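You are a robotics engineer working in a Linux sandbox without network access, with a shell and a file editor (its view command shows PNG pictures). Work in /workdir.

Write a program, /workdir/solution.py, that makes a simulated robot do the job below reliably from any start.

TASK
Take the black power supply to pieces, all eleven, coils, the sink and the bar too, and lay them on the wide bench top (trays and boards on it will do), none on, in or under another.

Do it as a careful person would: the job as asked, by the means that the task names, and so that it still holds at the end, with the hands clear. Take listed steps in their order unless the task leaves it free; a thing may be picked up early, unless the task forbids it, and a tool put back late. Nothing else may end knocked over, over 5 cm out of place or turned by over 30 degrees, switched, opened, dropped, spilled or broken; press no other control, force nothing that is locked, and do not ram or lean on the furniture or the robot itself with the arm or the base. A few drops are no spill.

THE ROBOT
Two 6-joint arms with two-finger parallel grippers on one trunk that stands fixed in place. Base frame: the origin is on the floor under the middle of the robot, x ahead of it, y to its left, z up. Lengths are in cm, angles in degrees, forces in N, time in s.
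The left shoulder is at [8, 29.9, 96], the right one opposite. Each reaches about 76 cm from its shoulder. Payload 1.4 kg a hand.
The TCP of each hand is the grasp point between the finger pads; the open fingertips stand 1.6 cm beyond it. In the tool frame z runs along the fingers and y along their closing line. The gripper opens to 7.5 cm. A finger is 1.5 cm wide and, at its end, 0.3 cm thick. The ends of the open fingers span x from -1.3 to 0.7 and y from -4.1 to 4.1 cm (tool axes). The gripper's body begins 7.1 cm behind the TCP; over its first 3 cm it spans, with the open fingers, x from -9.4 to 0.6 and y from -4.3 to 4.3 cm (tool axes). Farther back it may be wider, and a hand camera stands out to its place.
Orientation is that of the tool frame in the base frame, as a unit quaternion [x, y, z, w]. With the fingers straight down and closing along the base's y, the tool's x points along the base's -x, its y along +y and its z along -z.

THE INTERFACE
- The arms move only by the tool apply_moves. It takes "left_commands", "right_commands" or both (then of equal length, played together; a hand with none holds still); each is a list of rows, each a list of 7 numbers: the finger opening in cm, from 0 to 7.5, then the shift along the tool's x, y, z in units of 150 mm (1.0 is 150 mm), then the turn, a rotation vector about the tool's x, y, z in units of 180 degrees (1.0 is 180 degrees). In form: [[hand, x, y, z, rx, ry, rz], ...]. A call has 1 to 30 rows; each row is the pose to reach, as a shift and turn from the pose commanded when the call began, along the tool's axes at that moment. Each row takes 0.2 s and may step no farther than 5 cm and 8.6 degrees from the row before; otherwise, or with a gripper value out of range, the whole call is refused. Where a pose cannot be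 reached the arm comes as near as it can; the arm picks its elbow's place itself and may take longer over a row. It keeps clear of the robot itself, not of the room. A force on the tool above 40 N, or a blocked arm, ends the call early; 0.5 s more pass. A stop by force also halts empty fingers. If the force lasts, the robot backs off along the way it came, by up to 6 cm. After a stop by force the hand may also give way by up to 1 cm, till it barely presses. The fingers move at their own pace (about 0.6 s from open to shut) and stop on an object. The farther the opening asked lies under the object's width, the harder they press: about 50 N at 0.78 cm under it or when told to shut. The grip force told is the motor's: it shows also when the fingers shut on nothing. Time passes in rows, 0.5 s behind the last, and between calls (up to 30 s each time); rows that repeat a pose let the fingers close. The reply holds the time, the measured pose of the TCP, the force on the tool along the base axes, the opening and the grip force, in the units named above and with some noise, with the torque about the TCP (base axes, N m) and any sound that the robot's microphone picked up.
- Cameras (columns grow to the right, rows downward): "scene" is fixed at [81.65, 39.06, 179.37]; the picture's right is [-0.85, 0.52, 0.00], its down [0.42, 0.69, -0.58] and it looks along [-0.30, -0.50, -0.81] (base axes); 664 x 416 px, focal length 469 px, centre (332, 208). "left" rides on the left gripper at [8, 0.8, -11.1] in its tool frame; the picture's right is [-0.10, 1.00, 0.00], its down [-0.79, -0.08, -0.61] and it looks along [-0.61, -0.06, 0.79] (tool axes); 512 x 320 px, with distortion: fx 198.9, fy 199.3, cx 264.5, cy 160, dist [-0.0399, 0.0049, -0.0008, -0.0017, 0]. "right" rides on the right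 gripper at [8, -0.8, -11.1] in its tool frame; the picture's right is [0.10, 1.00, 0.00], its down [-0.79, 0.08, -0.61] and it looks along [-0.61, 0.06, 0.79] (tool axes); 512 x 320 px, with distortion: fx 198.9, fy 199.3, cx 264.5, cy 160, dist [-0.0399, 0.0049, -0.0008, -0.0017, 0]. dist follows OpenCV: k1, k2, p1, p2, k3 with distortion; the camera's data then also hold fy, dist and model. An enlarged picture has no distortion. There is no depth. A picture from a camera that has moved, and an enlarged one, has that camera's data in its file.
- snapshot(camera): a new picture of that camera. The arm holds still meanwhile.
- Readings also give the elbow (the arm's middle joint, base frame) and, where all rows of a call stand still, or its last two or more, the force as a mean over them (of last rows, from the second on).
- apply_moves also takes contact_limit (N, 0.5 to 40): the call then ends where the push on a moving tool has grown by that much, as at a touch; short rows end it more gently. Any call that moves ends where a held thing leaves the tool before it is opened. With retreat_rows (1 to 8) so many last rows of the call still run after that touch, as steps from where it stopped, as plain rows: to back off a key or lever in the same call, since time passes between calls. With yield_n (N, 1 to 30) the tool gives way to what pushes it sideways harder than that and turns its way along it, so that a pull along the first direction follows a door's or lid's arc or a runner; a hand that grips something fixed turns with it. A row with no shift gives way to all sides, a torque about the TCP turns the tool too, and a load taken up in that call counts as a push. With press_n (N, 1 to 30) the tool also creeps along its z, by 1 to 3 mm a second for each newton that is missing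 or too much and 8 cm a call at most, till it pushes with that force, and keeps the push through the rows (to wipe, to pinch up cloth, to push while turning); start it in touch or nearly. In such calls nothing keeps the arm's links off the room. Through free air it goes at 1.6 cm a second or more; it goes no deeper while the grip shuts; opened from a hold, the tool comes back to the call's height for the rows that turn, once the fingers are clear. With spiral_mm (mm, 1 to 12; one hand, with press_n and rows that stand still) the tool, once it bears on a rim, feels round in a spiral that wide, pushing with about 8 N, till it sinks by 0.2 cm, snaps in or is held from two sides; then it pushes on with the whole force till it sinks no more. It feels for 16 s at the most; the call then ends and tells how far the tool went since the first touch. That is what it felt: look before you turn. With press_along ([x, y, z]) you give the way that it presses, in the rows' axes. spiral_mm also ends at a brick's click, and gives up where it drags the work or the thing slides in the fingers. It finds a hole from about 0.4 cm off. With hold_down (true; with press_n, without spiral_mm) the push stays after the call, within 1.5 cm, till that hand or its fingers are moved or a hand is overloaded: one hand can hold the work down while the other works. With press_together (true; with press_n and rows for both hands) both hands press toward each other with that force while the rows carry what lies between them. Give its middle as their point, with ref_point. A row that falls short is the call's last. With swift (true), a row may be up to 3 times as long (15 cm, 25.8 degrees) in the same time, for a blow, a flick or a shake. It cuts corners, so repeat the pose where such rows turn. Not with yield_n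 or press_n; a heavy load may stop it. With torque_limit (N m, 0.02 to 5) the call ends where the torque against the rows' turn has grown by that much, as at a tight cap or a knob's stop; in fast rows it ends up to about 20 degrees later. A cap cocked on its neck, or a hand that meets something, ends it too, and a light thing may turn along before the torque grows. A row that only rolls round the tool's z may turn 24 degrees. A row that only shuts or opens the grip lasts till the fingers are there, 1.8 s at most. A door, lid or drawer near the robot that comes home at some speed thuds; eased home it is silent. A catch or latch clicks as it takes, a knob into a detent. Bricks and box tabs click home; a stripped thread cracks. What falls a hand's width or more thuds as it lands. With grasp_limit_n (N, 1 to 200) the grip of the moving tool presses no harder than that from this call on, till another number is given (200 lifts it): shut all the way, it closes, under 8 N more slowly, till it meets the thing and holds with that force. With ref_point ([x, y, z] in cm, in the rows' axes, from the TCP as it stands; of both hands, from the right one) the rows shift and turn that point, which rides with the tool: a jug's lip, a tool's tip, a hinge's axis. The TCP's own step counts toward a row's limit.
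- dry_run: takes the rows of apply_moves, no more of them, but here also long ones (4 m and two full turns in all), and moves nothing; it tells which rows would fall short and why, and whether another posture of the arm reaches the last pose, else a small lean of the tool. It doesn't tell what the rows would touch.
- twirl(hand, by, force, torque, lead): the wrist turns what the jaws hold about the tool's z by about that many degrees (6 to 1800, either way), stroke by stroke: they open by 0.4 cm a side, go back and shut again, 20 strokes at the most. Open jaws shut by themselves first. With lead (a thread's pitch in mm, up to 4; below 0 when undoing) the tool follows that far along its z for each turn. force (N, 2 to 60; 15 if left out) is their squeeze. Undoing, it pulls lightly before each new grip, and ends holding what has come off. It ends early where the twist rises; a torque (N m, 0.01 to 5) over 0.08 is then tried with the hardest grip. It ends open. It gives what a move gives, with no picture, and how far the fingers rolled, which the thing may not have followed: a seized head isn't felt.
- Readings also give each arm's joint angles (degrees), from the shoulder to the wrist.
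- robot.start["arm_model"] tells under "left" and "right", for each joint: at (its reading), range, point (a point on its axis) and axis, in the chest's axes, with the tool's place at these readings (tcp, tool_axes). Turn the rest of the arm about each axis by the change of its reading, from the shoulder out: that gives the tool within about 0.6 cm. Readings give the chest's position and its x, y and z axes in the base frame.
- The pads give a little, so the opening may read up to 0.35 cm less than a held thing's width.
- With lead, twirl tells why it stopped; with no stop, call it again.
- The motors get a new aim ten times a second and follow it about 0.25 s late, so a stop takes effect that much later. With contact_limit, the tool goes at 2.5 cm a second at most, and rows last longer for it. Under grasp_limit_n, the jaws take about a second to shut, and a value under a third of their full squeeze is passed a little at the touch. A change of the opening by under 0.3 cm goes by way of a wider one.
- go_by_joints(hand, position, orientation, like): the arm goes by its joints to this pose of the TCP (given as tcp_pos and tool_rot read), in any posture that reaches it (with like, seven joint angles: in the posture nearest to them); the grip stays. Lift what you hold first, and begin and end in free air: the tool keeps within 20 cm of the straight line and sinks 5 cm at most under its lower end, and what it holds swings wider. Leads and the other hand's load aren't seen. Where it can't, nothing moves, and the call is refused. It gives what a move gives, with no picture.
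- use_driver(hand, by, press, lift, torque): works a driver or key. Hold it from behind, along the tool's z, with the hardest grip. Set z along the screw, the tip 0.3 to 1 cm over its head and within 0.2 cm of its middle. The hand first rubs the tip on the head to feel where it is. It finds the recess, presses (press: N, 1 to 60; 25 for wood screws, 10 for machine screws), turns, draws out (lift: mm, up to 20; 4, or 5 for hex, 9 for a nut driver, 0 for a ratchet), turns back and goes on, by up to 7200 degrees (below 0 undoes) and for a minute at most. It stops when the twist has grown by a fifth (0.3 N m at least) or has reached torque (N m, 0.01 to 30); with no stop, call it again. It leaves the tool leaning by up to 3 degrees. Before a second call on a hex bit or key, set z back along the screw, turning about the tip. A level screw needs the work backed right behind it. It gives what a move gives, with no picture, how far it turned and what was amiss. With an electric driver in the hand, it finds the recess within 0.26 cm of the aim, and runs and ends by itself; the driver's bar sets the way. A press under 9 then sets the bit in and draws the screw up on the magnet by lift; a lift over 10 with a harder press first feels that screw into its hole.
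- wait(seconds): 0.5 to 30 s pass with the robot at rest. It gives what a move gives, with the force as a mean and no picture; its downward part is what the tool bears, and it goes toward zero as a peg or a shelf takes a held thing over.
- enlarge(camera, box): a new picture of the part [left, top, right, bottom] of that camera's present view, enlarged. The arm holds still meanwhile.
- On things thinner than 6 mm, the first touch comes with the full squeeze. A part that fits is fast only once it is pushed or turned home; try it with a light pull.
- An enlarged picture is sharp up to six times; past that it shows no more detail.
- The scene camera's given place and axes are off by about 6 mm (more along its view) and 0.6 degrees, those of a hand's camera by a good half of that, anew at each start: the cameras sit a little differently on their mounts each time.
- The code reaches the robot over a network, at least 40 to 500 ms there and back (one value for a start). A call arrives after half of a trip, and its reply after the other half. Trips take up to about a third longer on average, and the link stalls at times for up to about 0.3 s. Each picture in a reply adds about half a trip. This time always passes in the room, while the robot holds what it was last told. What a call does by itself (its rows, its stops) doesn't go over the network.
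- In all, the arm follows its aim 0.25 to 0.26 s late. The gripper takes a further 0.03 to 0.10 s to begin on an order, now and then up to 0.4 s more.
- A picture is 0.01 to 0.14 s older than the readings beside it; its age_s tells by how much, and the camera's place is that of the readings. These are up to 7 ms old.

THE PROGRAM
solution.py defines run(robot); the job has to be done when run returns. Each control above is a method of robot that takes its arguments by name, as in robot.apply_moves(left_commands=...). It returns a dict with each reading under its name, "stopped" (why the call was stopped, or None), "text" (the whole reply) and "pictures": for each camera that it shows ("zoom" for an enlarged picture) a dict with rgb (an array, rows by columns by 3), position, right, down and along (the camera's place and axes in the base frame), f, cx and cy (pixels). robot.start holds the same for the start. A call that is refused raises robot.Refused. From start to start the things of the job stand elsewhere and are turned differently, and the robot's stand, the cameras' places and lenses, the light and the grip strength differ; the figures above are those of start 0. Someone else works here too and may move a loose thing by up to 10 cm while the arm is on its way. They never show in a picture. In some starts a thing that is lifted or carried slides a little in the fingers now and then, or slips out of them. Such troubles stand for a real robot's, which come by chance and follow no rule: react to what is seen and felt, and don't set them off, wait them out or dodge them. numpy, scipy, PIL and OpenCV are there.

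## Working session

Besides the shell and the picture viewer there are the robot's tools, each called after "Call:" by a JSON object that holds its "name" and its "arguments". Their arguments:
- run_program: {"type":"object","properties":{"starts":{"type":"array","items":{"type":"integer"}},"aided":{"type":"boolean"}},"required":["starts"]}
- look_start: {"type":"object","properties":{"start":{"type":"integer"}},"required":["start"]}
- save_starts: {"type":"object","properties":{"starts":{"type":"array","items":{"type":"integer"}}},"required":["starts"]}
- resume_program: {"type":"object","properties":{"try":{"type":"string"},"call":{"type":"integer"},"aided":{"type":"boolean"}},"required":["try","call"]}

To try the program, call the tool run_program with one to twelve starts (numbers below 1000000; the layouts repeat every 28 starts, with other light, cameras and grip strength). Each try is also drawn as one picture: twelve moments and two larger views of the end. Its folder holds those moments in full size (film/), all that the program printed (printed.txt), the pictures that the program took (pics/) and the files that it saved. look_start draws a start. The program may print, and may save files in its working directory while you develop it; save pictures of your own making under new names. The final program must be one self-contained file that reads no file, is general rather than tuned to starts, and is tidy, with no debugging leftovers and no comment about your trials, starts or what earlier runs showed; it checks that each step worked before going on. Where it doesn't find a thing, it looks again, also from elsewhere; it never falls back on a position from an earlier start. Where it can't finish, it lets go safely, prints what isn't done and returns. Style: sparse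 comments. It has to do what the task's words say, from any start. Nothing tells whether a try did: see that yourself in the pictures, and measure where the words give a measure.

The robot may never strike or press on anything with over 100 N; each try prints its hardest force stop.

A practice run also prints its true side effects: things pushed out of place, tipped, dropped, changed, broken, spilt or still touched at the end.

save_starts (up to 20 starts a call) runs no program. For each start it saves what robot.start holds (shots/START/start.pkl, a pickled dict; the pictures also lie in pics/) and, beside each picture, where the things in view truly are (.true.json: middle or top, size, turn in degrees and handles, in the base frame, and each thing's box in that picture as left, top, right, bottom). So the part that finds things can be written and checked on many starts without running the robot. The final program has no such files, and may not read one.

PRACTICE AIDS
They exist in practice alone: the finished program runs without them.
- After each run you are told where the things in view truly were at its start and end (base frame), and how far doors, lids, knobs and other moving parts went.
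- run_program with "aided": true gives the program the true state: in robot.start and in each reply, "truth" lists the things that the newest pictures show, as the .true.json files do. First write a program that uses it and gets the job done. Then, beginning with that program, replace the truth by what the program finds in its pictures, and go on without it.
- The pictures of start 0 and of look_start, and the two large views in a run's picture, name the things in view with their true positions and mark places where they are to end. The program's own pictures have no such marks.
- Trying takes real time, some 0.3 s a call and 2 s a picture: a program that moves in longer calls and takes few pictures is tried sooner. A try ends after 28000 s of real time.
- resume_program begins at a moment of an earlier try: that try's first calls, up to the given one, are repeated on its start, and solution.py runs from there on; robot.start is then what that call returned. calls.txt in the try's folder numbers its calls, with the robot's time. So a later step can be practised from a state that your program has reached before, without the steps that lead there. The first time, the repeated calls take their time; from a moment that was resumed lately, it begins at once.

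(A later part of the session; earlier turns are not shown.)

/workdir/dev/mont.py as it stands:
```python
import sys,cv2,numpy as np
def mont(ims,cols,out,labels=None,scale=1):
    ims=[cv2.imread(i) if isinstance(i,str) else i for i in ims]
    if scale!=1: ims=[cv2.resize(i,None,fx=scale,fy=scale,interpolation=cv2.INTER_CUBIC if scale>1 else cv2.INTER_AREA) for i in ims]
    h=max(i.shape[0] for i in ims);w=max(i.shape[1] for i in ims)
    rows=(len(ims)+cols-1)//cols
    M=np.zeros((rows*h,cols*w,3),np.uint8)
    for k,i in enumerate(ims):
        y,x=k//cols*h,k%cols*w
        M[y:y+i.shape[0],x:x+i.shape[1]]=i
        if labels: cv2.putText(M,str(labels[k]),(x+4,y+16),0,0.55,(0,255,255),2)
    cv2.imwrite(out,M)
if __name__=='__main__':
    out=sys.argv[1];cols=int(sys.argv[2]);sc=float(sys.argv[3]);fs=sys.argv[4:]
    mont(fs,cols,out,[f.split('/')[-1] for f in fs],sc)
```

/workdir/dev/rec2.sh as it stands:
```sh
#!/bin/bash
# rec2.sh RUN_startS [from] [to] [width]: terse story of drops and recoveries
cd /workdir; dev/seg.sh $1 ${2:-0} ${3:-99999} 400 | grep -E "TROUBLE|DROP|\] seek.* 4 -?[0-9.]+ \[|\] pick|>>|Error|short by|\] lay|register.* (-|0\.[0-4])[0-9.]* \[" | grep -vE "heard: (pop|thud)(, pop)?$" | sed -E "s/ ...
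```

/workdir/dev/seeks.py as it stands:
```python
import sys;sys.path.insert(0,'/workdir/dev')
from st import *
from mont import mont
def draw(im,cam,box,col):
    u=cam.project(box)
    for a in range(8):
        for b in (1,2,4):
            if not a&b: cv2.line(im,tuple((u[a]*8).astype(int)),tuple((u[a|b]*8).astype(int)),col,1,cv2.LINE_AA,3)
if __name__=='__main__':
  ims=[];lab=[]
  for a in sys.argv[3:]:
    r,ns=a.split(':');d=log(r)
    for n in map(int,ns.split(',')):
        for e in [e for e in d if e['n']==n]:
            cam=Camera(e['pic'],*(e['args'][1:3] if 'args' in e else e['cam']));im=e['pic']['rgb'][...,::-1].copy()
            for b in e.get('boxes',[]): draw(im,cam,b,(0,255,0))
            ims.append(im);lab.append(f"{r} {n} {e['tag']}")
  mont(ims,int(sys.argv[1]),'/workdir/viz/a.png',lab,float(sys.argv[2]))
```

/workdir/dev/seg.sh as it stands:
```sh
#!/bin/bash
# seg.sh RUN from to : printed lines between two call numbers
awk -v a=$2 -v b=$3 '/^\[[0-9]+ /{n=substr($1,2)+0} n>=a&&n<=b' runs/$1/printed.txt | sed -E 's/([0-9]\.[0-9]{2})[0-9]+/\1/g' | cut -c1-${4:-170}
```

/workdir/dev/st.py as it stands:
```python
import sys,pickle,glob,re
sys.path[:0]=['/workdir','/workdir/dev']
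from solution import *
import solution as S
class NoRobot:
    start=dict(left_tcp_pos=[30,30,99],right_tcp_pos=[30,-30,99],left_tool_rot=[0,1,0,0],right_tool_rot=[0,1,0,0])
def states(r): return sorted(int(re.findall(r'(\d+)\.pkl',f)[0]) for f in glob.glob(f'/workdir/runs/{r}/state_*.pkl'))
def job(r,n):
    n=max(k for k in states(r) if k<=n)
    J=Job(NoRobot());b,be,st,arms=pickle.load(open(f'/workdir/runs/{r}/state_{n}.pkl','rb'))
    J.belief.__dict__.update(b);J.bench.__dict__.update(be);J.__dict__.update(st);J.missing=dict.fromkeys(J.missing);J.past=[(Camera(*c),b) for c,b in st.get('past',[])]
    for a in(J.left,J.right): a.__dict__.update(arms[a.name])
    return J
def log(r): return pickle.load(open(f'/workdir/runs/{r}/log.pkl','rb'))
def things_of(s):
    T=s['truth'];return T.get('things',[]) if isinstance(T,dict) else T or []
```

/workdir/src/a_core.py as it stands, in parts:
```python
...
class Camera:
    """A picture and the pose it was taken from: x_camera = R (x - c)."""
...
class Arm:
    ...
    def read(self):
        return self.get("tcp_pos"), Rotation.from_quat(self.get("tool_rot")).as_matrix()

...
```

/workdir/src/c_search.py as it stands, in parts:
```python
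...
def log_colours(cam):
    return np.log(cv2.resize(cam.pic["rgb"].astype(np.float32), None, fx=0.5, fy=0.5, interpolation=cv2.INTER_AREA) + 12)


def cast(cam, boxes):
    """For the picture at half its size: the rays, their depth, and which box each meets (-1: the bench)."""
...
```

Call:
{"name": "run_program", "arguments": {"starts": [100,101,102,103,104,105]}}

```text
start 100: the program ran to its end; ended at 659 s after 366 calls; force stops 0; side effects: none; picture: runs/026_start100/film.png
truly, at the start (base frame, cm): wide bench top top [50.0, -12.0, 76.0], turned -90.0 degrees; black supply chassis middle [42.8, -2.7, 80.1], turned -26.0 degrees; supply circuit board middle [43.7, -0.8, 78.7], turned -26.0 degrees; dusty supply fan middle [37.7, -6.3, 80.2], turned -26.0 degrees; black supply hood middle [42.8, -2.7, 81.4], turned -26.0 degrees; brass hood screw middle [41.0, 5.1, 84.9], turned -26.0 degrees; brass hood screw middle [44.6, -10.4, 84.9], turned -26.0 degrees; thumb screw middle [64.2, 5.0, 84.9], turned -90.0 degrees; dust brush middle [60.0, 23.0, 76.8], turned -86.0 degrees; choke core middle [60.5, -34.7, 77.8], turned -125.0 degrees; copper coil middle [60.2, -36.0, 77.8], turned -125.0 degrees; copper coil middle [61.6, -33.9, 77.8], turned -125.0 degrees; pliers middle [65.4, -22.8, 76.8], turned -15.0 degrees
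truly, at the end (base frame, cm): wide bench top top [50.0, -12.0, 76.0], turned -90.0 degrees; black supply chassis middle [41.6, -0.2, 80.1], turned -97.0 degrees; supply circuit board middle [39.8, 16.5, 77.9], turned -48.0 degrees; comb heat sink middle [53.5, 34.2, 78.4], turned -38.0 degrees; leaved steel core middle [48.8, 29.3, 78.5], turned -48.0 degrees; taped choke coil middle [39.3, 37.4, 77.8], turned -18.0 degrees; taped choke coil middle [45.5, 35.4, 77.8], turned -28.0 degrees; leaved steel bar middle [50.7, 39.4, 76.6], turned -8.0 degrees; black supply hood middle [41.5, -58.3, 81.1], turned -178.0 degrees; brass hood screw middle [51.7, 44.5, 77.1], turned -6.0 degrees; copper coil middle [60.2, -36.0, 77.8], turned -125.0 degrees; choke core middle [60.5, -34.7, 77.8], turned -125.0 degrees; scrap scale tare button middle [60.4, 41.0, 77.9], slid to -0.0 (shut 0.0, open 0.2); copper coil middle [61.6, -33.9, 77.8], turned -125.0 degrees; copper coil middle [61.5, -42.9, 77.8], turned -70.0 degrees; choke core middle [61.5, -44.2, 77.8], turned -70.0 degrees
truly, parts that move: scrap scale tare button slides from 0 (shut) to 2 (open) mm: -0 at the start, -0 to -0 on the way, -0 at the end; supply fan wheel turns from 0 (shut) to 360 (open) degrees: 0 at the start, 0 to 0 on the way, 0 at the end; supply rocker switch turns from -11 (shut) to 11 (open) degrees: -11 at the start, -11 to -11 on the way, -11 at the end
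e 0.52 surprise 4.9 [ 0.14 -0.07  0.11]
[345 616] sight l score 0.45 share 0.49 surprise 19.4 [ 0.11 -0.23 -0.06]
[353 628] >> heard: pop
[353 628] pull 0.8830441552910884 1.9322694960274873 [ 0.4  0.4 -2.3] 3.58
[357 640] lay board [39.   16.   78.96] turn [-0. -0. 50.]
[359 646] down [ 0.04 -0.01  0.07] [-0.4  0.4  2.3] 3.58
[363 652] register board 2.46 [-0.15  0.15  0.  ]
Done.
[366 659] end

start 101: the program ran to its end; ended at 677 s after 388 calls; force stops 0; side effects: none; picture: runs/026_start101/film.png
truly, at the start (base frame, cm): wide bench top top [60.0, -7.0, 76.0], turned -90.0 degrees; black supply chassis middle [49.5, 3.4, 80.1], turned -95.0 degrees; dusty supply fan middle [44.3, 6.9, 80.2], turned -95.0 degrees; black supply hood middle [49.5, 3.4, 81.4], turned -95.0 degrees; brass hood screw middle [56.1, 7.8, 84.9], turned -95.0 degrees; brass hood screw middle [42.8, -1.0, 84.9], turned -95.0 degrees
truly, at the end (base frame, cm): wide bench top top [60.0, -7.0, 76.0], turned -90.0 degrees; black supply chassis middle [48.8, 4.4, 80.1], turned -93.0 degrees; supply circuit board middle [47.7, 21.8, 77.9], turned -75.0 degrees; comb heat sink middle [60.3, 44.5, 78.4], turned -75.0 degrees; dusty supply fan middle [48.2, 46.4, 80.0], turned -24.0 degrees; leaved steel core middle [51.0, 38.8, 78.5], turned -14.0 degrees; taped choke coil middle [44.6, 40.3, 77.8], turned -14.0 degrees; taped choke coil middle [57.3, 38.0, 77.8], turned -23.0 degrees; black supply hood middle [52.2, -51.6, 81.1], turned -175.0 degrees; brass hood screw middle [50.8, 50.0, 76.7], turned -12.0 degrees; brass hood screw middle [47.4, 53.2, 77.1], turned 24.0 degrees
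truly, parts that move: scrap scale tare button slides from 0 (shut) to 2 (open) mm: -0 at the start, -0 to -0 on the way, -0 at the end; supply rocker switch turns from -11 (shut) to 11 (open) degrees: -11 at the start, -11 to -11 on the way, -11 at the end; supply fan wheel turns from 0 (shut) to 360 (open) degrees: 0 at the start, 0 to 0 on the way, 0 at the end; dead supply fan wheel turns from 0 (shut) to 360 (open) degrees: 0 at the start, 0 to 0 on the way, 0 at the end
e 0.62 surprise 30.4 [ 0.51 -0.39 -0.25]
[374 646] pull 2.566243971361814 0.2226367117366408 [ 2.1 -0.9 -9. ] 3.57
[375 648] >> heard: pop
[375 648] pull 1.2848985301103397 2.708260333212394 [ 0.6 -1.  -1.1] 3.57
[379 659] lay board [48.   22.   79.06] turn [ 0. -0. 20.]
[381 666] down [ 0.01 -0.02  0.11] [ 0.4 -0.5  0.9] 3.57
[385 670] register board 2.26 [-0.15 -0.9   0.  ]
Done.
[388 677] end

start 102: the program ran to its end; ended at 654 s after 391 calls; force stops 0; side effects: none; picture: runs/026_start102/film.png
truly, at the start (base frame, cm): wide bench top top [65.0, 3.0, 76.0], turned -90.0 degrees; black supply chassis middle [53.8, 22.9, 80.1], turned -72.0 degrees; dusty supply fan middle [47.7, 24.0, 80.2], turned -72.0 degrees; black supply hood middle [53.8, 22.9, 81.4], turned -72.0 degrees; brass hood screw middle [58.2, 29.5, 84.9], turned -72.0 degrees
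truly, at the end (base frame, cm): wide bench top top [65.0, 3.0, 76.0], turned -90.0 degrees; black supply chassis middle [52.0, 14.7, 80.1], turned -96.0 degrees; supply circuit board middle [49.8, 31.6, 77.9], turned -87.0 degrees; comb heat sink middle [49.0, 50.5, 78.4], turned -108.0 degrees; dusty supply fan middle [51.8, 55.4, 80.0], turned -18.0 degrees; leaved steel core middle [64.4, 43.7, 78.5], turned -68.0 degrees; taped choke coil middle [54.6, 46.5, 77.8], turned -37.0 degrees; leaved steel bar middle [60.1, 48.7, 76.6], turned -37.0 degrees; black supply hood middle [57.9, -36.1, 81.1], turned 113.0 degrees; brass hood screw middle [50.4, 63.9, 77.1], turned -29.0 degrees
truly, parts that move: supply rocker switch turns from -11 (shut) to 11 (open) degrees: -11 at the start, -11 to -11 on the way, -11 at the end; scrap scale tare button slides from 0 (shut) to 2 (open) mm: -0 at the start, -0 to -0 on the way, -0 at the end; supply fan wheel turns from 0 (shut) to 360 (open) degrees: 0 at the start, 0 to 0 on the way, 0 at the end
46 share 0.53 surprise 10.7 [ 0.24 -0.28 -0.07]
[377 621] pull 2.601919796498578 0.18210559675857496 [  0.7   0.1 -10.2] 3.53
[378 623] >> heard: pop
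[378 623] pull 1.0489028353295708 2.9376468632039945 [-0.9  0.  -1.8] 3.53
[382 635] lay board [50.   32.   79.21] turn [ 0.  0. 10.]
[384 642] down [0.16 0.08 0.14] [-0.9 -0.1  2.1] 3.53
[388 647] register board 2.37 [0. 0. 0.]
Done.
[391 654] end

start 103: the program ran to its end; ended at 594 s after 359 calls; force stops 0; side effects: none; picture: runs/026_start103/film.png
truly, at the start (base frame, cm): wide bench top top [50.0, -2.0, 76.0], turned -90.0 degrees; black supply chassis middle [44.3, 13.4, 80.1], turned -129.0 degrees; dusty supply fan middle [41.9, 19.2, 80.2], turned -129.0 degrees; black supply hood middle [44.3, 13.4, 81.4], turned -129.0 degrees; brass hood screw middle [52.3, 13.4, 84.9], turned -129.0 degrees; brass hood screw middle [36.3, 13.4, 84.9], turned -129.0 degrees; thumb screw middle [64.2, 15.0, 84.9], turned -90.0 degrees; dust brush middle [60.0, 33.0, 76.8], turned -86.0 degrees; sponge middle [69.0, 22.0, 77.6]; supply hood middle [70.0, 10.0, 80.4], turned -90.0 degrees; choke core middle [60.6, -24.7, 77.8], turned -125.0 degrees; pliers middle [65.4, -12.8, 76.8], turned -15.0 degrees; copper coil middle [60.2, -26.0, 77.8], turned -125.0 degrees; sleeved loom middle [68.9, 34.6, 76.8]; copper coil middle [61.6, -23.9, 77.8], turned -125.0 degrees; dead supply board middle [69.5, 10.0, 79.2], turned -90.0 degrees
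truly, at the end (base frame, cm): wide bench top top [50.0, -2.0, 76.0], turned -90.0 degrees; black supply chassis middle [41.6, 3.5, 80.1], turned -99.0 degrees; supply circuit board middle [40.7, 20.7, 77.9], turned -49.0 degrees; dusty supply fan middle [43.6, 51.3, 80.0], turned -29.0 degrees; leaved steel core middle [37.5, 40.9, 78.5], turned -19.0 degrees; taped choke coil middle [43.0, 44.6, 77.8], turned -29.0 degrees; taped choke coil middle [48.3, 40.1, 77.8], turned -90.0 degrees; black supply hood middle [42.2, -54.7, 81.1], turned -180.0 degrees; brass hood screw middle [36.5, 56.6, 77.1], turned 30.0 degrees; brass hood screw middle [45.4, 56.9, 77.1], turned -170.0 degrees; choke core middle [61.5, -34.2, 77.8], turned -70.0 degrees; copper coil middle [61.5, -32.9, 77.8], turned -70.0 degrees; dust brush middle [60.0, 33.0, 76.8], turned -86.0 degrees; copper coil middle [60.2, -26.0, 77.8], turned -125.0 degrees; copper coil middle [62.3, -35.2, 77.8], turned -70.0 degrees; choke core middle [60.6, -24.7, 77.8], turned -125.0 degrees
truly, parts that move: scrap scale tare button slides from 0 (shut) to 2 (open) mm: -0 at the start, -0 to -0 on the way, -0 at the end; supply rocker switch turns from -11 (shut) to 11 (open) degrees: -11 at the start, -11 to -11 on the way, -11 at the end
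e 0.64 surprise 9.5 [ 0.17 -0.32 -0.02]
[338 555] sight l score 0.46 share 0.58 surprise 31.9 [ 0.41 -0.44 -0.13]
[346 565] >> heard: pop
[346 565] pull 1.0876288531643468 1.7070635008318078 [ 0.3  0.3 -2. ] 3.57
[350 576] lay board [40.   21.   79.02] turn [-0.  0. 50.]
[352 583] down [ 0.31 -0.06 -0.01] [ 0.2 -0.2  0.6] 3.57
[356 588] register board 2.49 [-0.15 -0.15  0.  ]
Done.
[359 594] end

start 104: the program ran to its end; ended at 855 s after 466 calls; force stops 0; side effects: none; picture: runs/026_start104/film.png
truly, at the start (base frame, cm): wide bench top top [60.0, -12.0, 76.0], turned -90.0 degrees; black supply chassis middle [50.1, 8.0, 80.1], turned -88.0 degrees; dusty supply fan middle [44.5, 10.8, 80.2], turned -88.0 degrees; black supply hood middle [50.1, 8.0, 81.4], turned -88.0 degrees; brass hood screw middle [56.1, 13.2, 84.9], turned -88.0 degrees; brass hood screw middle [44.1, 2.7, 84.9], turned -88.0 degrees
truly, at the end (base frame, cm): wide bench top top [60.0, -12.0, 76.0], turned -90.0 degrees; black supply chassis middle [47.8, 6.6, 80.1], turned -94.0 degrees; supply circuit board middle [46.4, 23.3, 77.9], turned -95.0 degrees; comb heat sink middle [57.2, 45.2, 78.4], turned -116.0 degrees; dusty supply fan middle [47.8, 46.1, 80.0], turned -35.0 degrees; leaved steel core middle [59.3, 32.4, 78.5], turned -66.0 degrees; taped choke coil middle [45.1, 39.8, 77.8], turned -25.0 degrees; taped choke coil middle [48.4, 35.3, 77.8], turned -35.0 degrees; leaved steel bar middle [54.8, 37.3, 76.6], turned -36.0 degrees; black supply hood middle [52.0, -51.3, 81.1], turned -177.0 degrees; brass hood screw middle [60.0, 48.1, 77.1], turned -54.0 degrees; brass hood screw middle [51.1, 48.3, 77.1], turned 85.0 degrees
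truly, parts that move: scrap scale tare button slides from 0 (shut) to 2 (open) mm: -0 at the start, -0 to -0 on the way, -0 at the end; supply rocker switch turns from -11 (shut) to 11 (open) degrees: -11 at the start, -11 to -11 on the way, -11 at the end; supply fan wheel turns from 0 (shut) to 360 (open) degrees: 0 at the start, 0 to 0 on the way, 0 at the end
 share 0.50 surprise 5.0 [ 0.1  -0.09  0.16]
[446 816] sight l score 0.44 share 0.51 surprise 46.1 [ 0.9  -0.19 -0.  ]
[453 826] >> heard: pop
[453 826] pull 1.5233822755010067 1.24696513624977 [-1.   0.3 -3.2] 3.56
[457 838] lay board [47.   23.   79.03] turn [0. 0. 0.]
[459 844] down [ 0.02 -0.04  0.01] [-0.9  0.   1. ] 3.56
[463 848] register board 2.29 [ 0.   -0.15  0.  ]
Done.
[466 854] end

start 105: the program ran to its end; ended at 741 s after 397 calls; force stops 0; side effects: none; picture: runs/026_start105/film.png
truly, at the start (base frame, cm): wide bench top top [60.0, -7.0, 76.0], turned -90.0 degrees; black supply chassis middle [56.0, 15.0, 80.1], turned -103.0 degrees; dusty supply fan middle [51.3, 19.2, 80.2], turned -103.0 degrees; black supply hood middle [56.0, 15.0, 81.4], turned -103.0 degrees; brass hood screw middle [63.1, 18.5, 84.9], turned -103.0 degrees; brass hood screw middle [48.8, 11.5, 84.9], turned -103.0 degrees
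truly, at the end (base frame, cm): wide bench top top [60.0, -7.0, 76.0], turned -90.0 degrees; black supply chassis middle [48.5, 4.5, 80.1], turned -97.0 degrees; supply circuit board middle [45.8, 22.8, 77.9], turned -87.0 degrees; dusty supply fan middle [56.2, 45.1, 80.0], turned -19.0 degrees; leaved steel core middle [46.3, 41.6, 78.5], turned -28.0 degrees; taped choke coil middle [54.6, 39.1, 77.8], turned -28.0 degrees; black supply hood middle [50.8, -56.6, 81.1], turned -179.0 degrees; brass hood screw middle [50.0, 52.4, 77.1], turned 174.0 degrees
truly, parts that move: supply rocker switch turns from -11 (shut) to 11 (open) degrees: -11 at the start, -11 to -11 on the way, -11 at the end; scrap scale tare button slides from 0 (shut) to 2 (open) mm: -0 at the start, -0 to -0 on the way, -0 at the end; supply fan wheel turns from 0 (shut) to 360 (open) degrees: 0 at the start, 0 to 0 on the way, 0 at the end; dead supply fan wheel turns from 0 (shut) to 360 (open) degrees: 0 at the start, 0 to 0 on the way, 0 at the end
 surprise 32.2 [ 0.25 -0.4  -0.15]
[383 707] pull 2.6271571369430973 0.16819406044272966 [ -2.4   0.3 -11.6] 3.55
[384 709] >> heard: pop
[384 709] pull 0.9260883386400849 3.0824909534909324 [-0.4 -0.2 -2.5] 3.55
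[388 721] lay board [45.   23.   78.93] turn [ 0. -0. 10.]
[390 728] down [-0.11  0.16  0.05] [-0.4 -0.2  1.8] 3.55
[394 733] register board 2.13 [-0.15 -0.45  0.  ]
Done.
[397 741] end
```

```bash
cd /workdir; ls runs/026_start100 runs/026_start100/film | grep -v state_ | tr '\n' ' '; for s in 100 101 102 103 104 105; do echo "== $s"; dev/rec2.sh 026_start$s; done; ls dev
```

```text
runs/026_start100: calls.txt film film.png log.pkl pics printed.txt solution.py  runs/026_start100/film: 00_0s.png 01_26s.png 02_66s.png 03_90s.png 04_115s.png 05_166s.png 06_205s.png 07_288s.png 08_357s.png 09_444s.png 10_620s.png 11_659s.png == 100
81 lay far screw |135 lay near screw |168 lay hood |206 lay fan |229 lay bar |252 lay sink |272 lay coils |288 lay second coil |314 lay core |357 lay board |
== 101
83 lay far screw |85 >> stopped in row 8 (left hand): the held thing the tool|85 ! it slipped w 0.0 7.49|103 seek far screw 1.7 [50.9 50.8 76.5] [0.9 -0.1 -0.1]|149 lay near screw |181 lay hood |221 lay fan |245 lay bar |268 lay sink |291 lay coils |307 lay second coil |334 lay core |379 lay board |
== 102
103 lay far screw |159 lay near screw |190 lay hood |228 lay fan |252 lay bar |275 lay sink |298 lay coils |315 lay second coil |339 lay core |382 lay board |
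== 103
75 lay far screw |129 lay near screw |161 lay hood |199 lay fan |223 lay bar |244 lay sink |267 lay coils |281 lay second coil |307 lay core |350 lay board |
== 104
103 lay far screw |156 lay near screw |189 lay hood |224 lay fan |248 lay bar |254 register bar 0.0 [-0.3 -0.1 0.]|321 seek bar 0.5 [55.4 36.9 76.6] [0.0 0.1 0.9]|352 lay sink |373 lay coils |389 lay second coil |415 lay core |457 lay board |
== 105
97 lay far screw |153 lay near screw |185 lay hood |223 lay fan |246 lay bar |268 lay sink |292 lay coils |317 lay second coil |344 lay core |388 lay board |
base.py
build.sh
cal1.py
cal2.py
calrun.py
colours.py
crops.py
downs.py
drops.py
ed.py
fake.py
fake_extra.py
fits.py
g1.py
g2.py
hooks.py
hooks2.py
inner.py
kin.py
lay.py
lib0.py
m1.py
m2.py
m3.py
map.py
maps.py
mem_test.py
mont.py
odds.py
one.py
ov.py
p1.py
picks.py
rec.sh
rec2.sh
search_proto.py
search_test.py
seeks.py
seg.sh
shape.py
show.py
src_018
src_022
src_024
src_before_recovery
src_old
st.py
strays.py
tips.py
tips2.py
tr.sh
truth.py
util.py
v1.py
vis0.py
x1.py
x2.py
x3.py
x4.py
x5.py
x6.py
x7.py
x8.py
xlib.py
xlook.py
```

View /workdir/runs/026_start100/film.png

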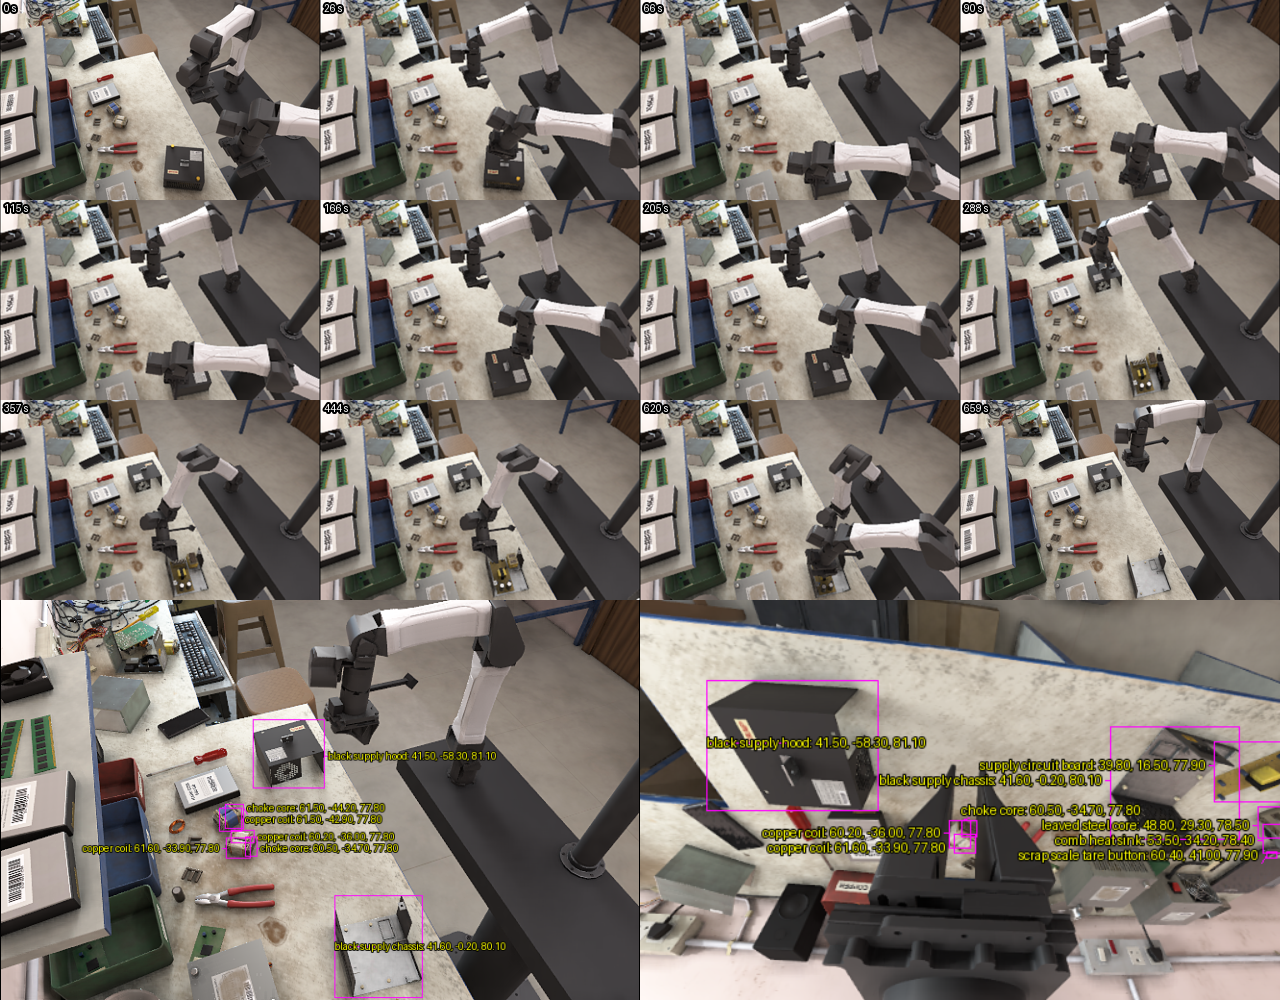

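```bash
cd /workdir && cat dev/crops.py; dev/seg.sh 026_start104 245 325 170; python3 dev/crops.py 026_start104:254,321
```

```text
import sys;sys.path.insert(0,'/workdir/dev')
from seeks import *
# crops.py RUN:n,n ... : the three views of each seek, cut round the supply/piece
ims=[];lab=[]
for a in sys.argv[1:]:
    r,ns=a.split(':');d=log(r)
    for n in map(int,ns.split(',')):
        row=[]
        for e in [e for e in d if e['n']==n and e['tag']=='seek']:
            cam=Camera(e['pic'],*e['args'][1:3]);im=e['pic']['rgb'][...,::-1].copy();c=np.vstack(e['boxes']).mean(0)
            for b in e['boxes']: draw(im,cam,b,(0,255,0))
            u=cam.project(c).astype(int);h=int(cam.f*7/norm(cam.c-c))
            row.append(cv2.resize(cv2.copyMakeBorder(im,400,400,400,400,0)[u[1]+400-h:u[1]+400+h,u[0]+400-h:u[0]+400+h],(290,290),interpolation=cv2.INTER_CUBIC))
        ims.append(np.hstack(row));lab.append(f'{r} {n} {e["args"][0]}')
mont(ims,2,'/workdir/viz/a.png',lab,1)
[247 367] >> heard: pop
[247 367] pull 1.05 1.71 [-0.8  0.8 -1.8] 3.81
[248 369] lay bar [55.   37.   78.16] turn [ 0.  0. 60.]
[250 377] down [0.29 0.01 0.02] [ 0.2 -0.3 -0.4] 3.81
[254 382] register bar 0.08 [-0.3  -0.15  0.  ]
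[254 382] ===== recover [ 49.39   4.71 -96.62] ['bar']
[264 399] seek bar left [55.56 37.28 79.  ] 13 0.22 [55.32 37.33 76.93] [-0.1   0.01  0.99]
[270 417] seek bar left [52.47 20.99 79.  ] 13 -0.20 [58.31  8.21 78.84] [ 1.   -0.02  0.01]
[272 433] sight l score 0.55 share 0.56 surprise 2.9 [-0.22  0.37  0.01]
[275 436] sight l score 0.54 share 0.55 surprise 11.4 [ 0.43 -0.35 -0.  ]
[278 439] sight l score 0.52 share 0.56 surprise 8.5 [-0.06  0.01  0.25]
[279 439] seek bar left [49.39  4.71 79.  ] 13 -0.04 [44.95  1.77 82.04] [-0.02  0.02  1.  ]
[285 461] seek bar left [67.   37.28 79.  ] 13 0.24 [77.56 30.74 76.84] [ 0.02 -0.01  1.  ]
[291 481] seek bar left [64.56 52.87 79.  ] 13 -0.30 [50.27 50.19 78.36] [-0.71  0.7  -0.11]
[297 498] seek bar left [46.56 52.87 79.  ] 13 -0.13 [47.96 49.45 78.72] [-1.    0.04 -0.06]
[303 518] seek bar left [44.   37.28 79.  ] 13 0.88 [55.64 37.21 76.58] [ 0.04 -0.07 -1.  ]
[309 536] seek bar left [46.56 21.69 79.  ] 13 -0.08 [37.41 11.45 78.18] [ 1.    0.02 -0.07]
[315 560] seek bar left [64.56 21.69 79.  ] 13 0.01 [74.45 13.23 77.95] [ 0.51  0.3  -0.81]
[321 583] seek bar left [55.64 37.21 76.58] 4 0.58 [55.45 36.93 76.62] [0.01 0.15 0.99]
[322 596] ===== sink [ 49.51   4.68 -96.39] 
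[324 599] sight l score 0.59 share 0.50 surprise 5.0 [-0.12  0.18  0.17]Traceback (most recent call last):
  File "/workdir/dev/crops.py", line 14, in <module>
    ims.append(np.hstack(row));lab.append(f'{r} {n} {e["args"][0]}')
               ~~~~~~~~~^^^^^
    return _nx.concatenate(arrs, 1, dtype=dtype, casting=casting)
           ~~~~~~~~~~~~~~~^^^^^^^^^^^^^^^^^^^^^^^^^^^^^^^^^^^^^^^
ValueError: need at least one array to concatenate
```

View /workdir/viz/a.png

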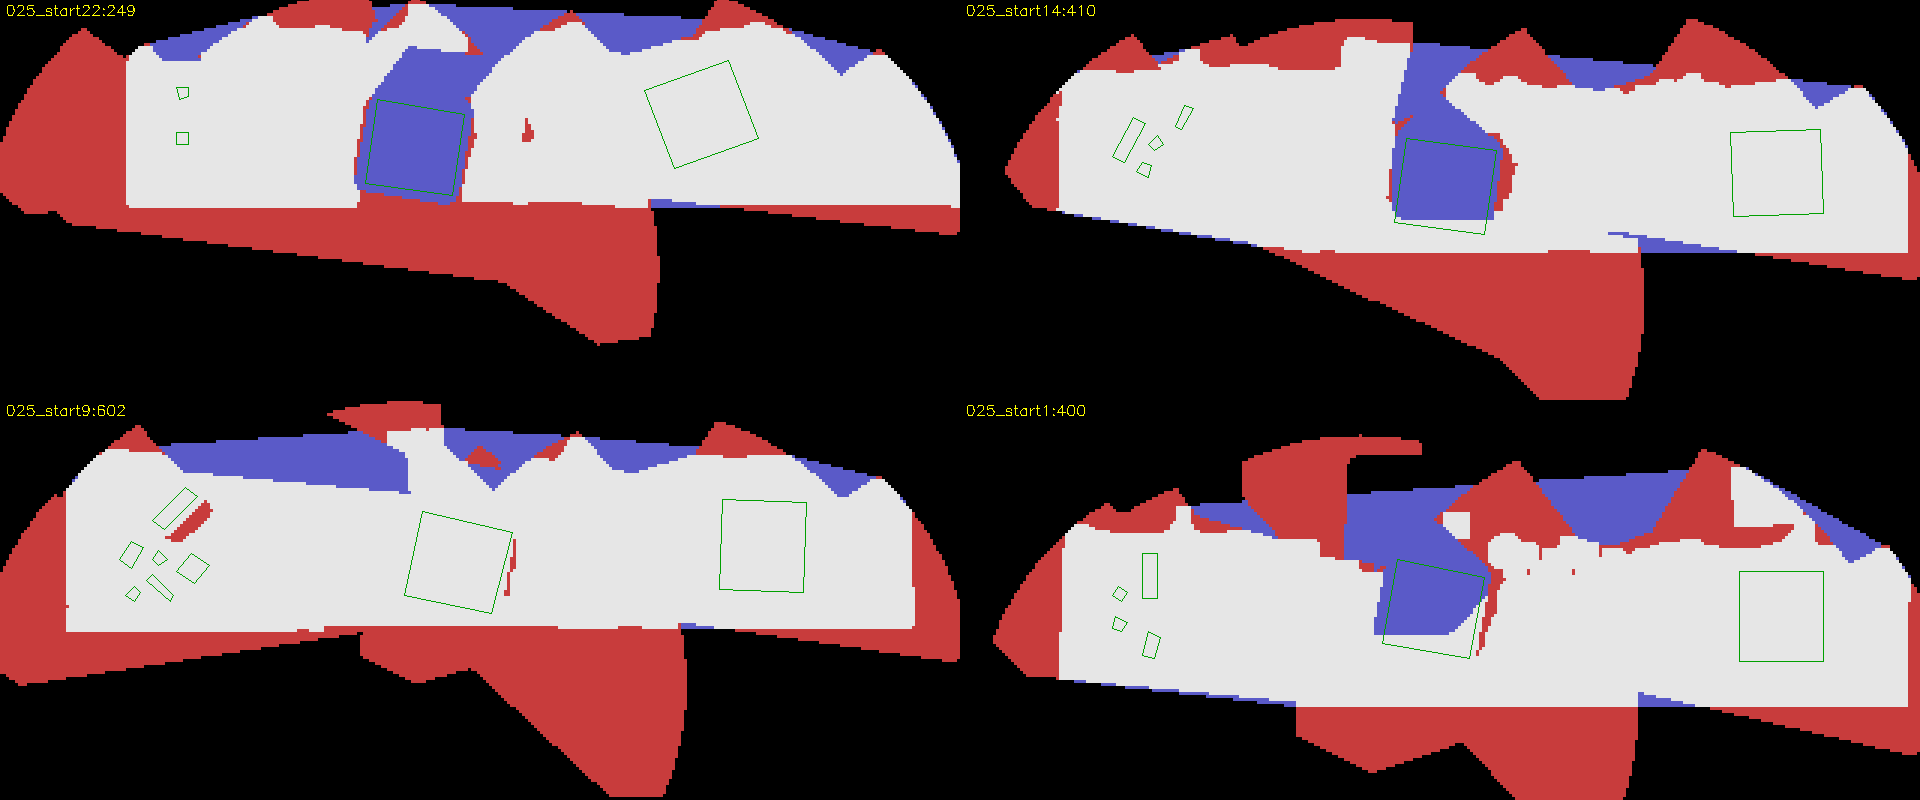

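```bash
cd /workdir && cat dev/odds.py; cat > dev/reg.py <<'EOF'
import sys;sys.path.insert(0,'/workdir/dev')
from seeks import *
# reg.py RUN:n,n : register pictures
ims=[];lab=[]
for a in sys.argv[1:]:
    r,ns=a.split(':');d=log(r)
    for n in map(int,ns.split(',')):
        for e in [e for e in d if e['n']==n and 'boxes' in e]:
            cam=Camera(e['pic'],*(e['args'][1:3] if 'args' in e else e['cam']));im=e['pic']['rgb'][...,::-1].copy()
            for b in e['boxes']: draw(im,cam,b,(0,255,0))
            ims.append(cv2.resize(im,(512,320)));lab.append(f'{r} {n}')
mont(ims,3,'/workdir/viz/a.png',lab,1)
EOF
python3 dev/reg.py 026_start104:254,321 026_start100:235 026_start101:251; grep -h "register" runs/026*/printed.txt | awk '{n=$4; v=$5; if ($5 !~ /^-?[0-9]/) {n=n" "$5; v=$6}; a[n]=a[n]" "v} END {for (k in a) print k, a[k]}'
```

```text
import sys,time;sys.path.insert(0,'/workdir/dev')
from seeks import *
# odds.py [-s] RUN:n ... : the logged seek again, with its odds maps
ims=[];again='-s' in sys.argv
for a in [a for a in sys.argv[1:] if a!='-s']:
    r,n=a.split(':');J=job(r,int(n)-1);d=log(r);es=[e for e in d if e['n']==int(n) and e['tag']=='seek'];J.belief.x=es[0]['x']
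    name,_,_,solids,centre,reach=es[0]['args'];others=solids[len(J.solids()):]
    vs=[J.view(Camera(e['pic'],*e['args'][1:3]),name,others) for e in es];bs=es[0]['boxes']
    key={'coils':'coil','second coil':'coil','board':'circuit','hood':'black supply hood','far screw':'brass','near screw':'brass'}.get(name,name)
    tru={tuple(t['centre']):(t['yaw'],t['tilt']) for e in d if abs(e['n']-int(n))<12 for t in things_of(e) if key in t['name']}
    ch=[t['centre'] for e in d[::-1] if e['n']<=int(n) for t in things_of(e) if 'chassis' in t['name']][0];off=np.r_[J.belief.x[42:44]-ch[:2],0]
    if again:
        s,box=search(vs,solids,centre,reach,name=='coils' and 'second coil' in J.astray and not others);bs=BODIES[name].parts_in(box);print(a,name,'%.2f'%s,box.mean(0),box_axes(box)[0][:,2])
    print('   truth',[(np.array(k)+off,v) for k,v in tru.items()])
    for v in vs:
        im=v.cam.pic['rgb'][...,::-1].copy()
        for b in bs: draw(im,v.cam,b,(0,255,0))
        ims+=[im,cv2.cvtColor(cv2.resize(((v.odds[0]+2)*63).astype(np.uint8),None,fx=2,fy=2),cv2.COLOR_GRAY2BGR)]
mont(ims,6,'/workdir/viz/a.png',None,0.6)
core  0.97 0.99 0.60 0.84 1.05 0.95
fan  1.37 1.87 1.74 1.68 1.46 1.79
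board  2.46 2.26 2.37 2.49 2.29 2.13
sink  0.58 0.83 1.09 0.72 1.23 1.00
far screw  1.37 1.47 1.16 1.70 1.64
coils  1.20 1.70 1.35 1.23 1.28 1.31
second coil  1.03 1.32 1.81 1.08 1.24 1.75
hood  1.19 1.69 1.75 1.48 1.41 1.64
near screw  1.19 1.47 0.59 1.25 1.33 1.22
bar  1.70 1.62 1.17 1.78 0.08 1.08
```

View /workdir/viz/a.png

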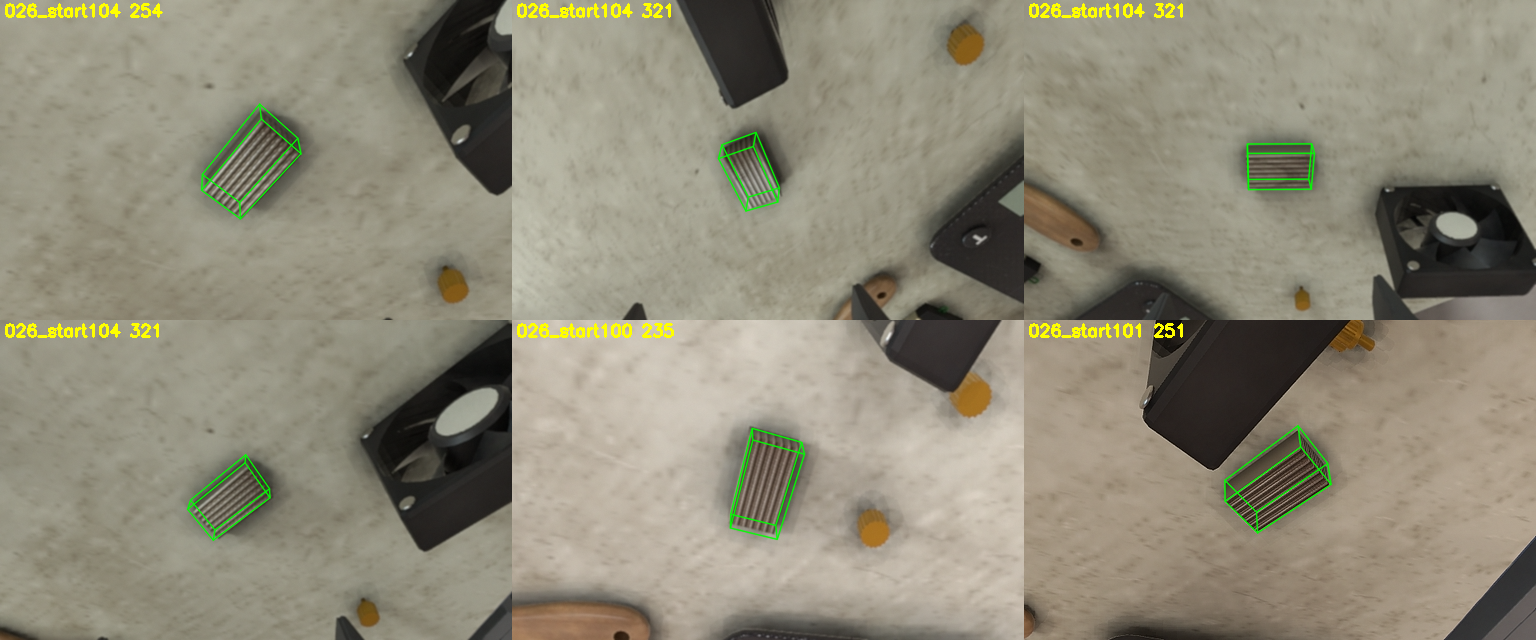

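```bash
cd /workdir && cat > /tmp/t3.py <<'EOF'
import sys;sys.path.insert(0,'/workdir/dev')
from st import *
import glob
for r in sorted(glob.glob('/workdir/runs/026*')+glob.glob('/workdir/runs/023*')):
    r=r.split('/')[-1];d=log(r);txt=open(f'/workdir/runs/{r}/printed.txt').read()
    for n,name,sc in re.findall(r'\[(\d+) \d+\] register (bar|core|sink) (\S+)',txt):
        e=[e for e in d if e['n']==int(n) and e['tag']=='register'][0];cam=Camera(e['pic'],*e['cam'])
        rgb=log_colours(cam);_,_,shown=cast(cam,e['boxes']);white=np.percentile(rgb[shown<0],65,0)
        tone=(rgb - white) @ [[1 / 3, 1, 0.5], [1 / 3, -1, 0.5], [1 / 3, 0, -1]];m=cv2.erode((shown>=0).astype(np.uint8),np.ones((3,3)))>0
        L=rgb.mean(2);sd=np.sqrt(np.maximum(cv2.blur(L*L,(3,3))-cv2.blur(L,(3,3))**2,0))
        print(name,r,sc,np.percentile(tone[m,0],[15,50,85]),np.median(tone[m,1:],0),'sd',np.percentile(sd[m],[20,50]),np.percentile(sd[shown<0],[50,80]))
EOF
python3 /tmp/t3.py | sort
```

```text
bar 026_start100 1.70 [-0.85 -0.62 -0.37] [0.08 0.08] sd [0.14 0.18] [0.01 0.02]
bar 026_start101 1.62 [-0.98 -0.68 -0.44] [0.07 0.07] sd [0.13 0.25] [0.01 0.02]
bar 026_start102 1.17 [-0.76 -0.52 -0.22] [0.06 0.06] sd [0.15 0.21] [0.01 0.02]
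bar 026_start103 1.78 [-1.15 -0.9  -0.58] [0.11 0.12] sd [0.17 0.21] [0.01 0.02]
bar 026_start104 0.08 [-0.66 -0.4  -0.07] [0.03 0.02] sd [0.15 0.2 ] [0.01 0.02]
bar 026_start105 1.08 [-0.98 -0.66 -0.35] [0.06 0.05] sd [0.21 0.24] [0.01 0.02]
core 026_start100 0.97 [-0.98 -0.7  -0.36] [0.07 0.08] sd [0.05 0.12] [0.01 0.04]
core 026_start101 0.99 [-1.03 -0.71 -0.39] [0.06 0.08] sd [0.12 0.19] [0.02 0.04]
core 026_start102 0.60 [-0.9  -0.52 -0.47] [0.03 0.07] sd [0.   0.05] [0.02 0.05]
core 026_start103 0.84 [-1.19 -0.9  -0.53] [0.09 0.09] sd [0.1  0.14] [0.01 0.03]
core 026_start104 1.05 [-0.84 -0.55 -0.45] [0.04 0.07] sd [0.01 0.07] [0.02 0.05]
core 026_start105 0.95 [-1.18 -0.88 -0.47] [0.06 0.08] sd [0.08 0.13] [0.01 0.03]
sink 026_start100 0.58 [-0.8  -0.49 -0.28] [0.01 0.01] sd [0.04 0.12] [0.02 0.04]
sink 026_start101 0.83 [-1.   -0.41 -0.31] [ 0.   -0.01] sd [0.   0.09] [0.02 0.05]
sink 026_start102 1.09 [-1.07 -0.74 -0.37] [0.01 0.  ] sd [0.07 0.17] [0.01 0.04]
sink 026_start103 0.72 [-0.88 -0.42 -0.27] [0.01 0.02] sd [0.02 0.07] [0.01 0.03]
sink 026_start104 1.23 [-1.18 -0.67 -0.32] [-0.   -0.02] sd [0.06 0.16] [0.01 0.04]
sink 026_start105 1.00 [-0.82 -0.64 -0.29] [0.01 0.  ] sd [0.02 0.13] [0.02 0.04]
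```

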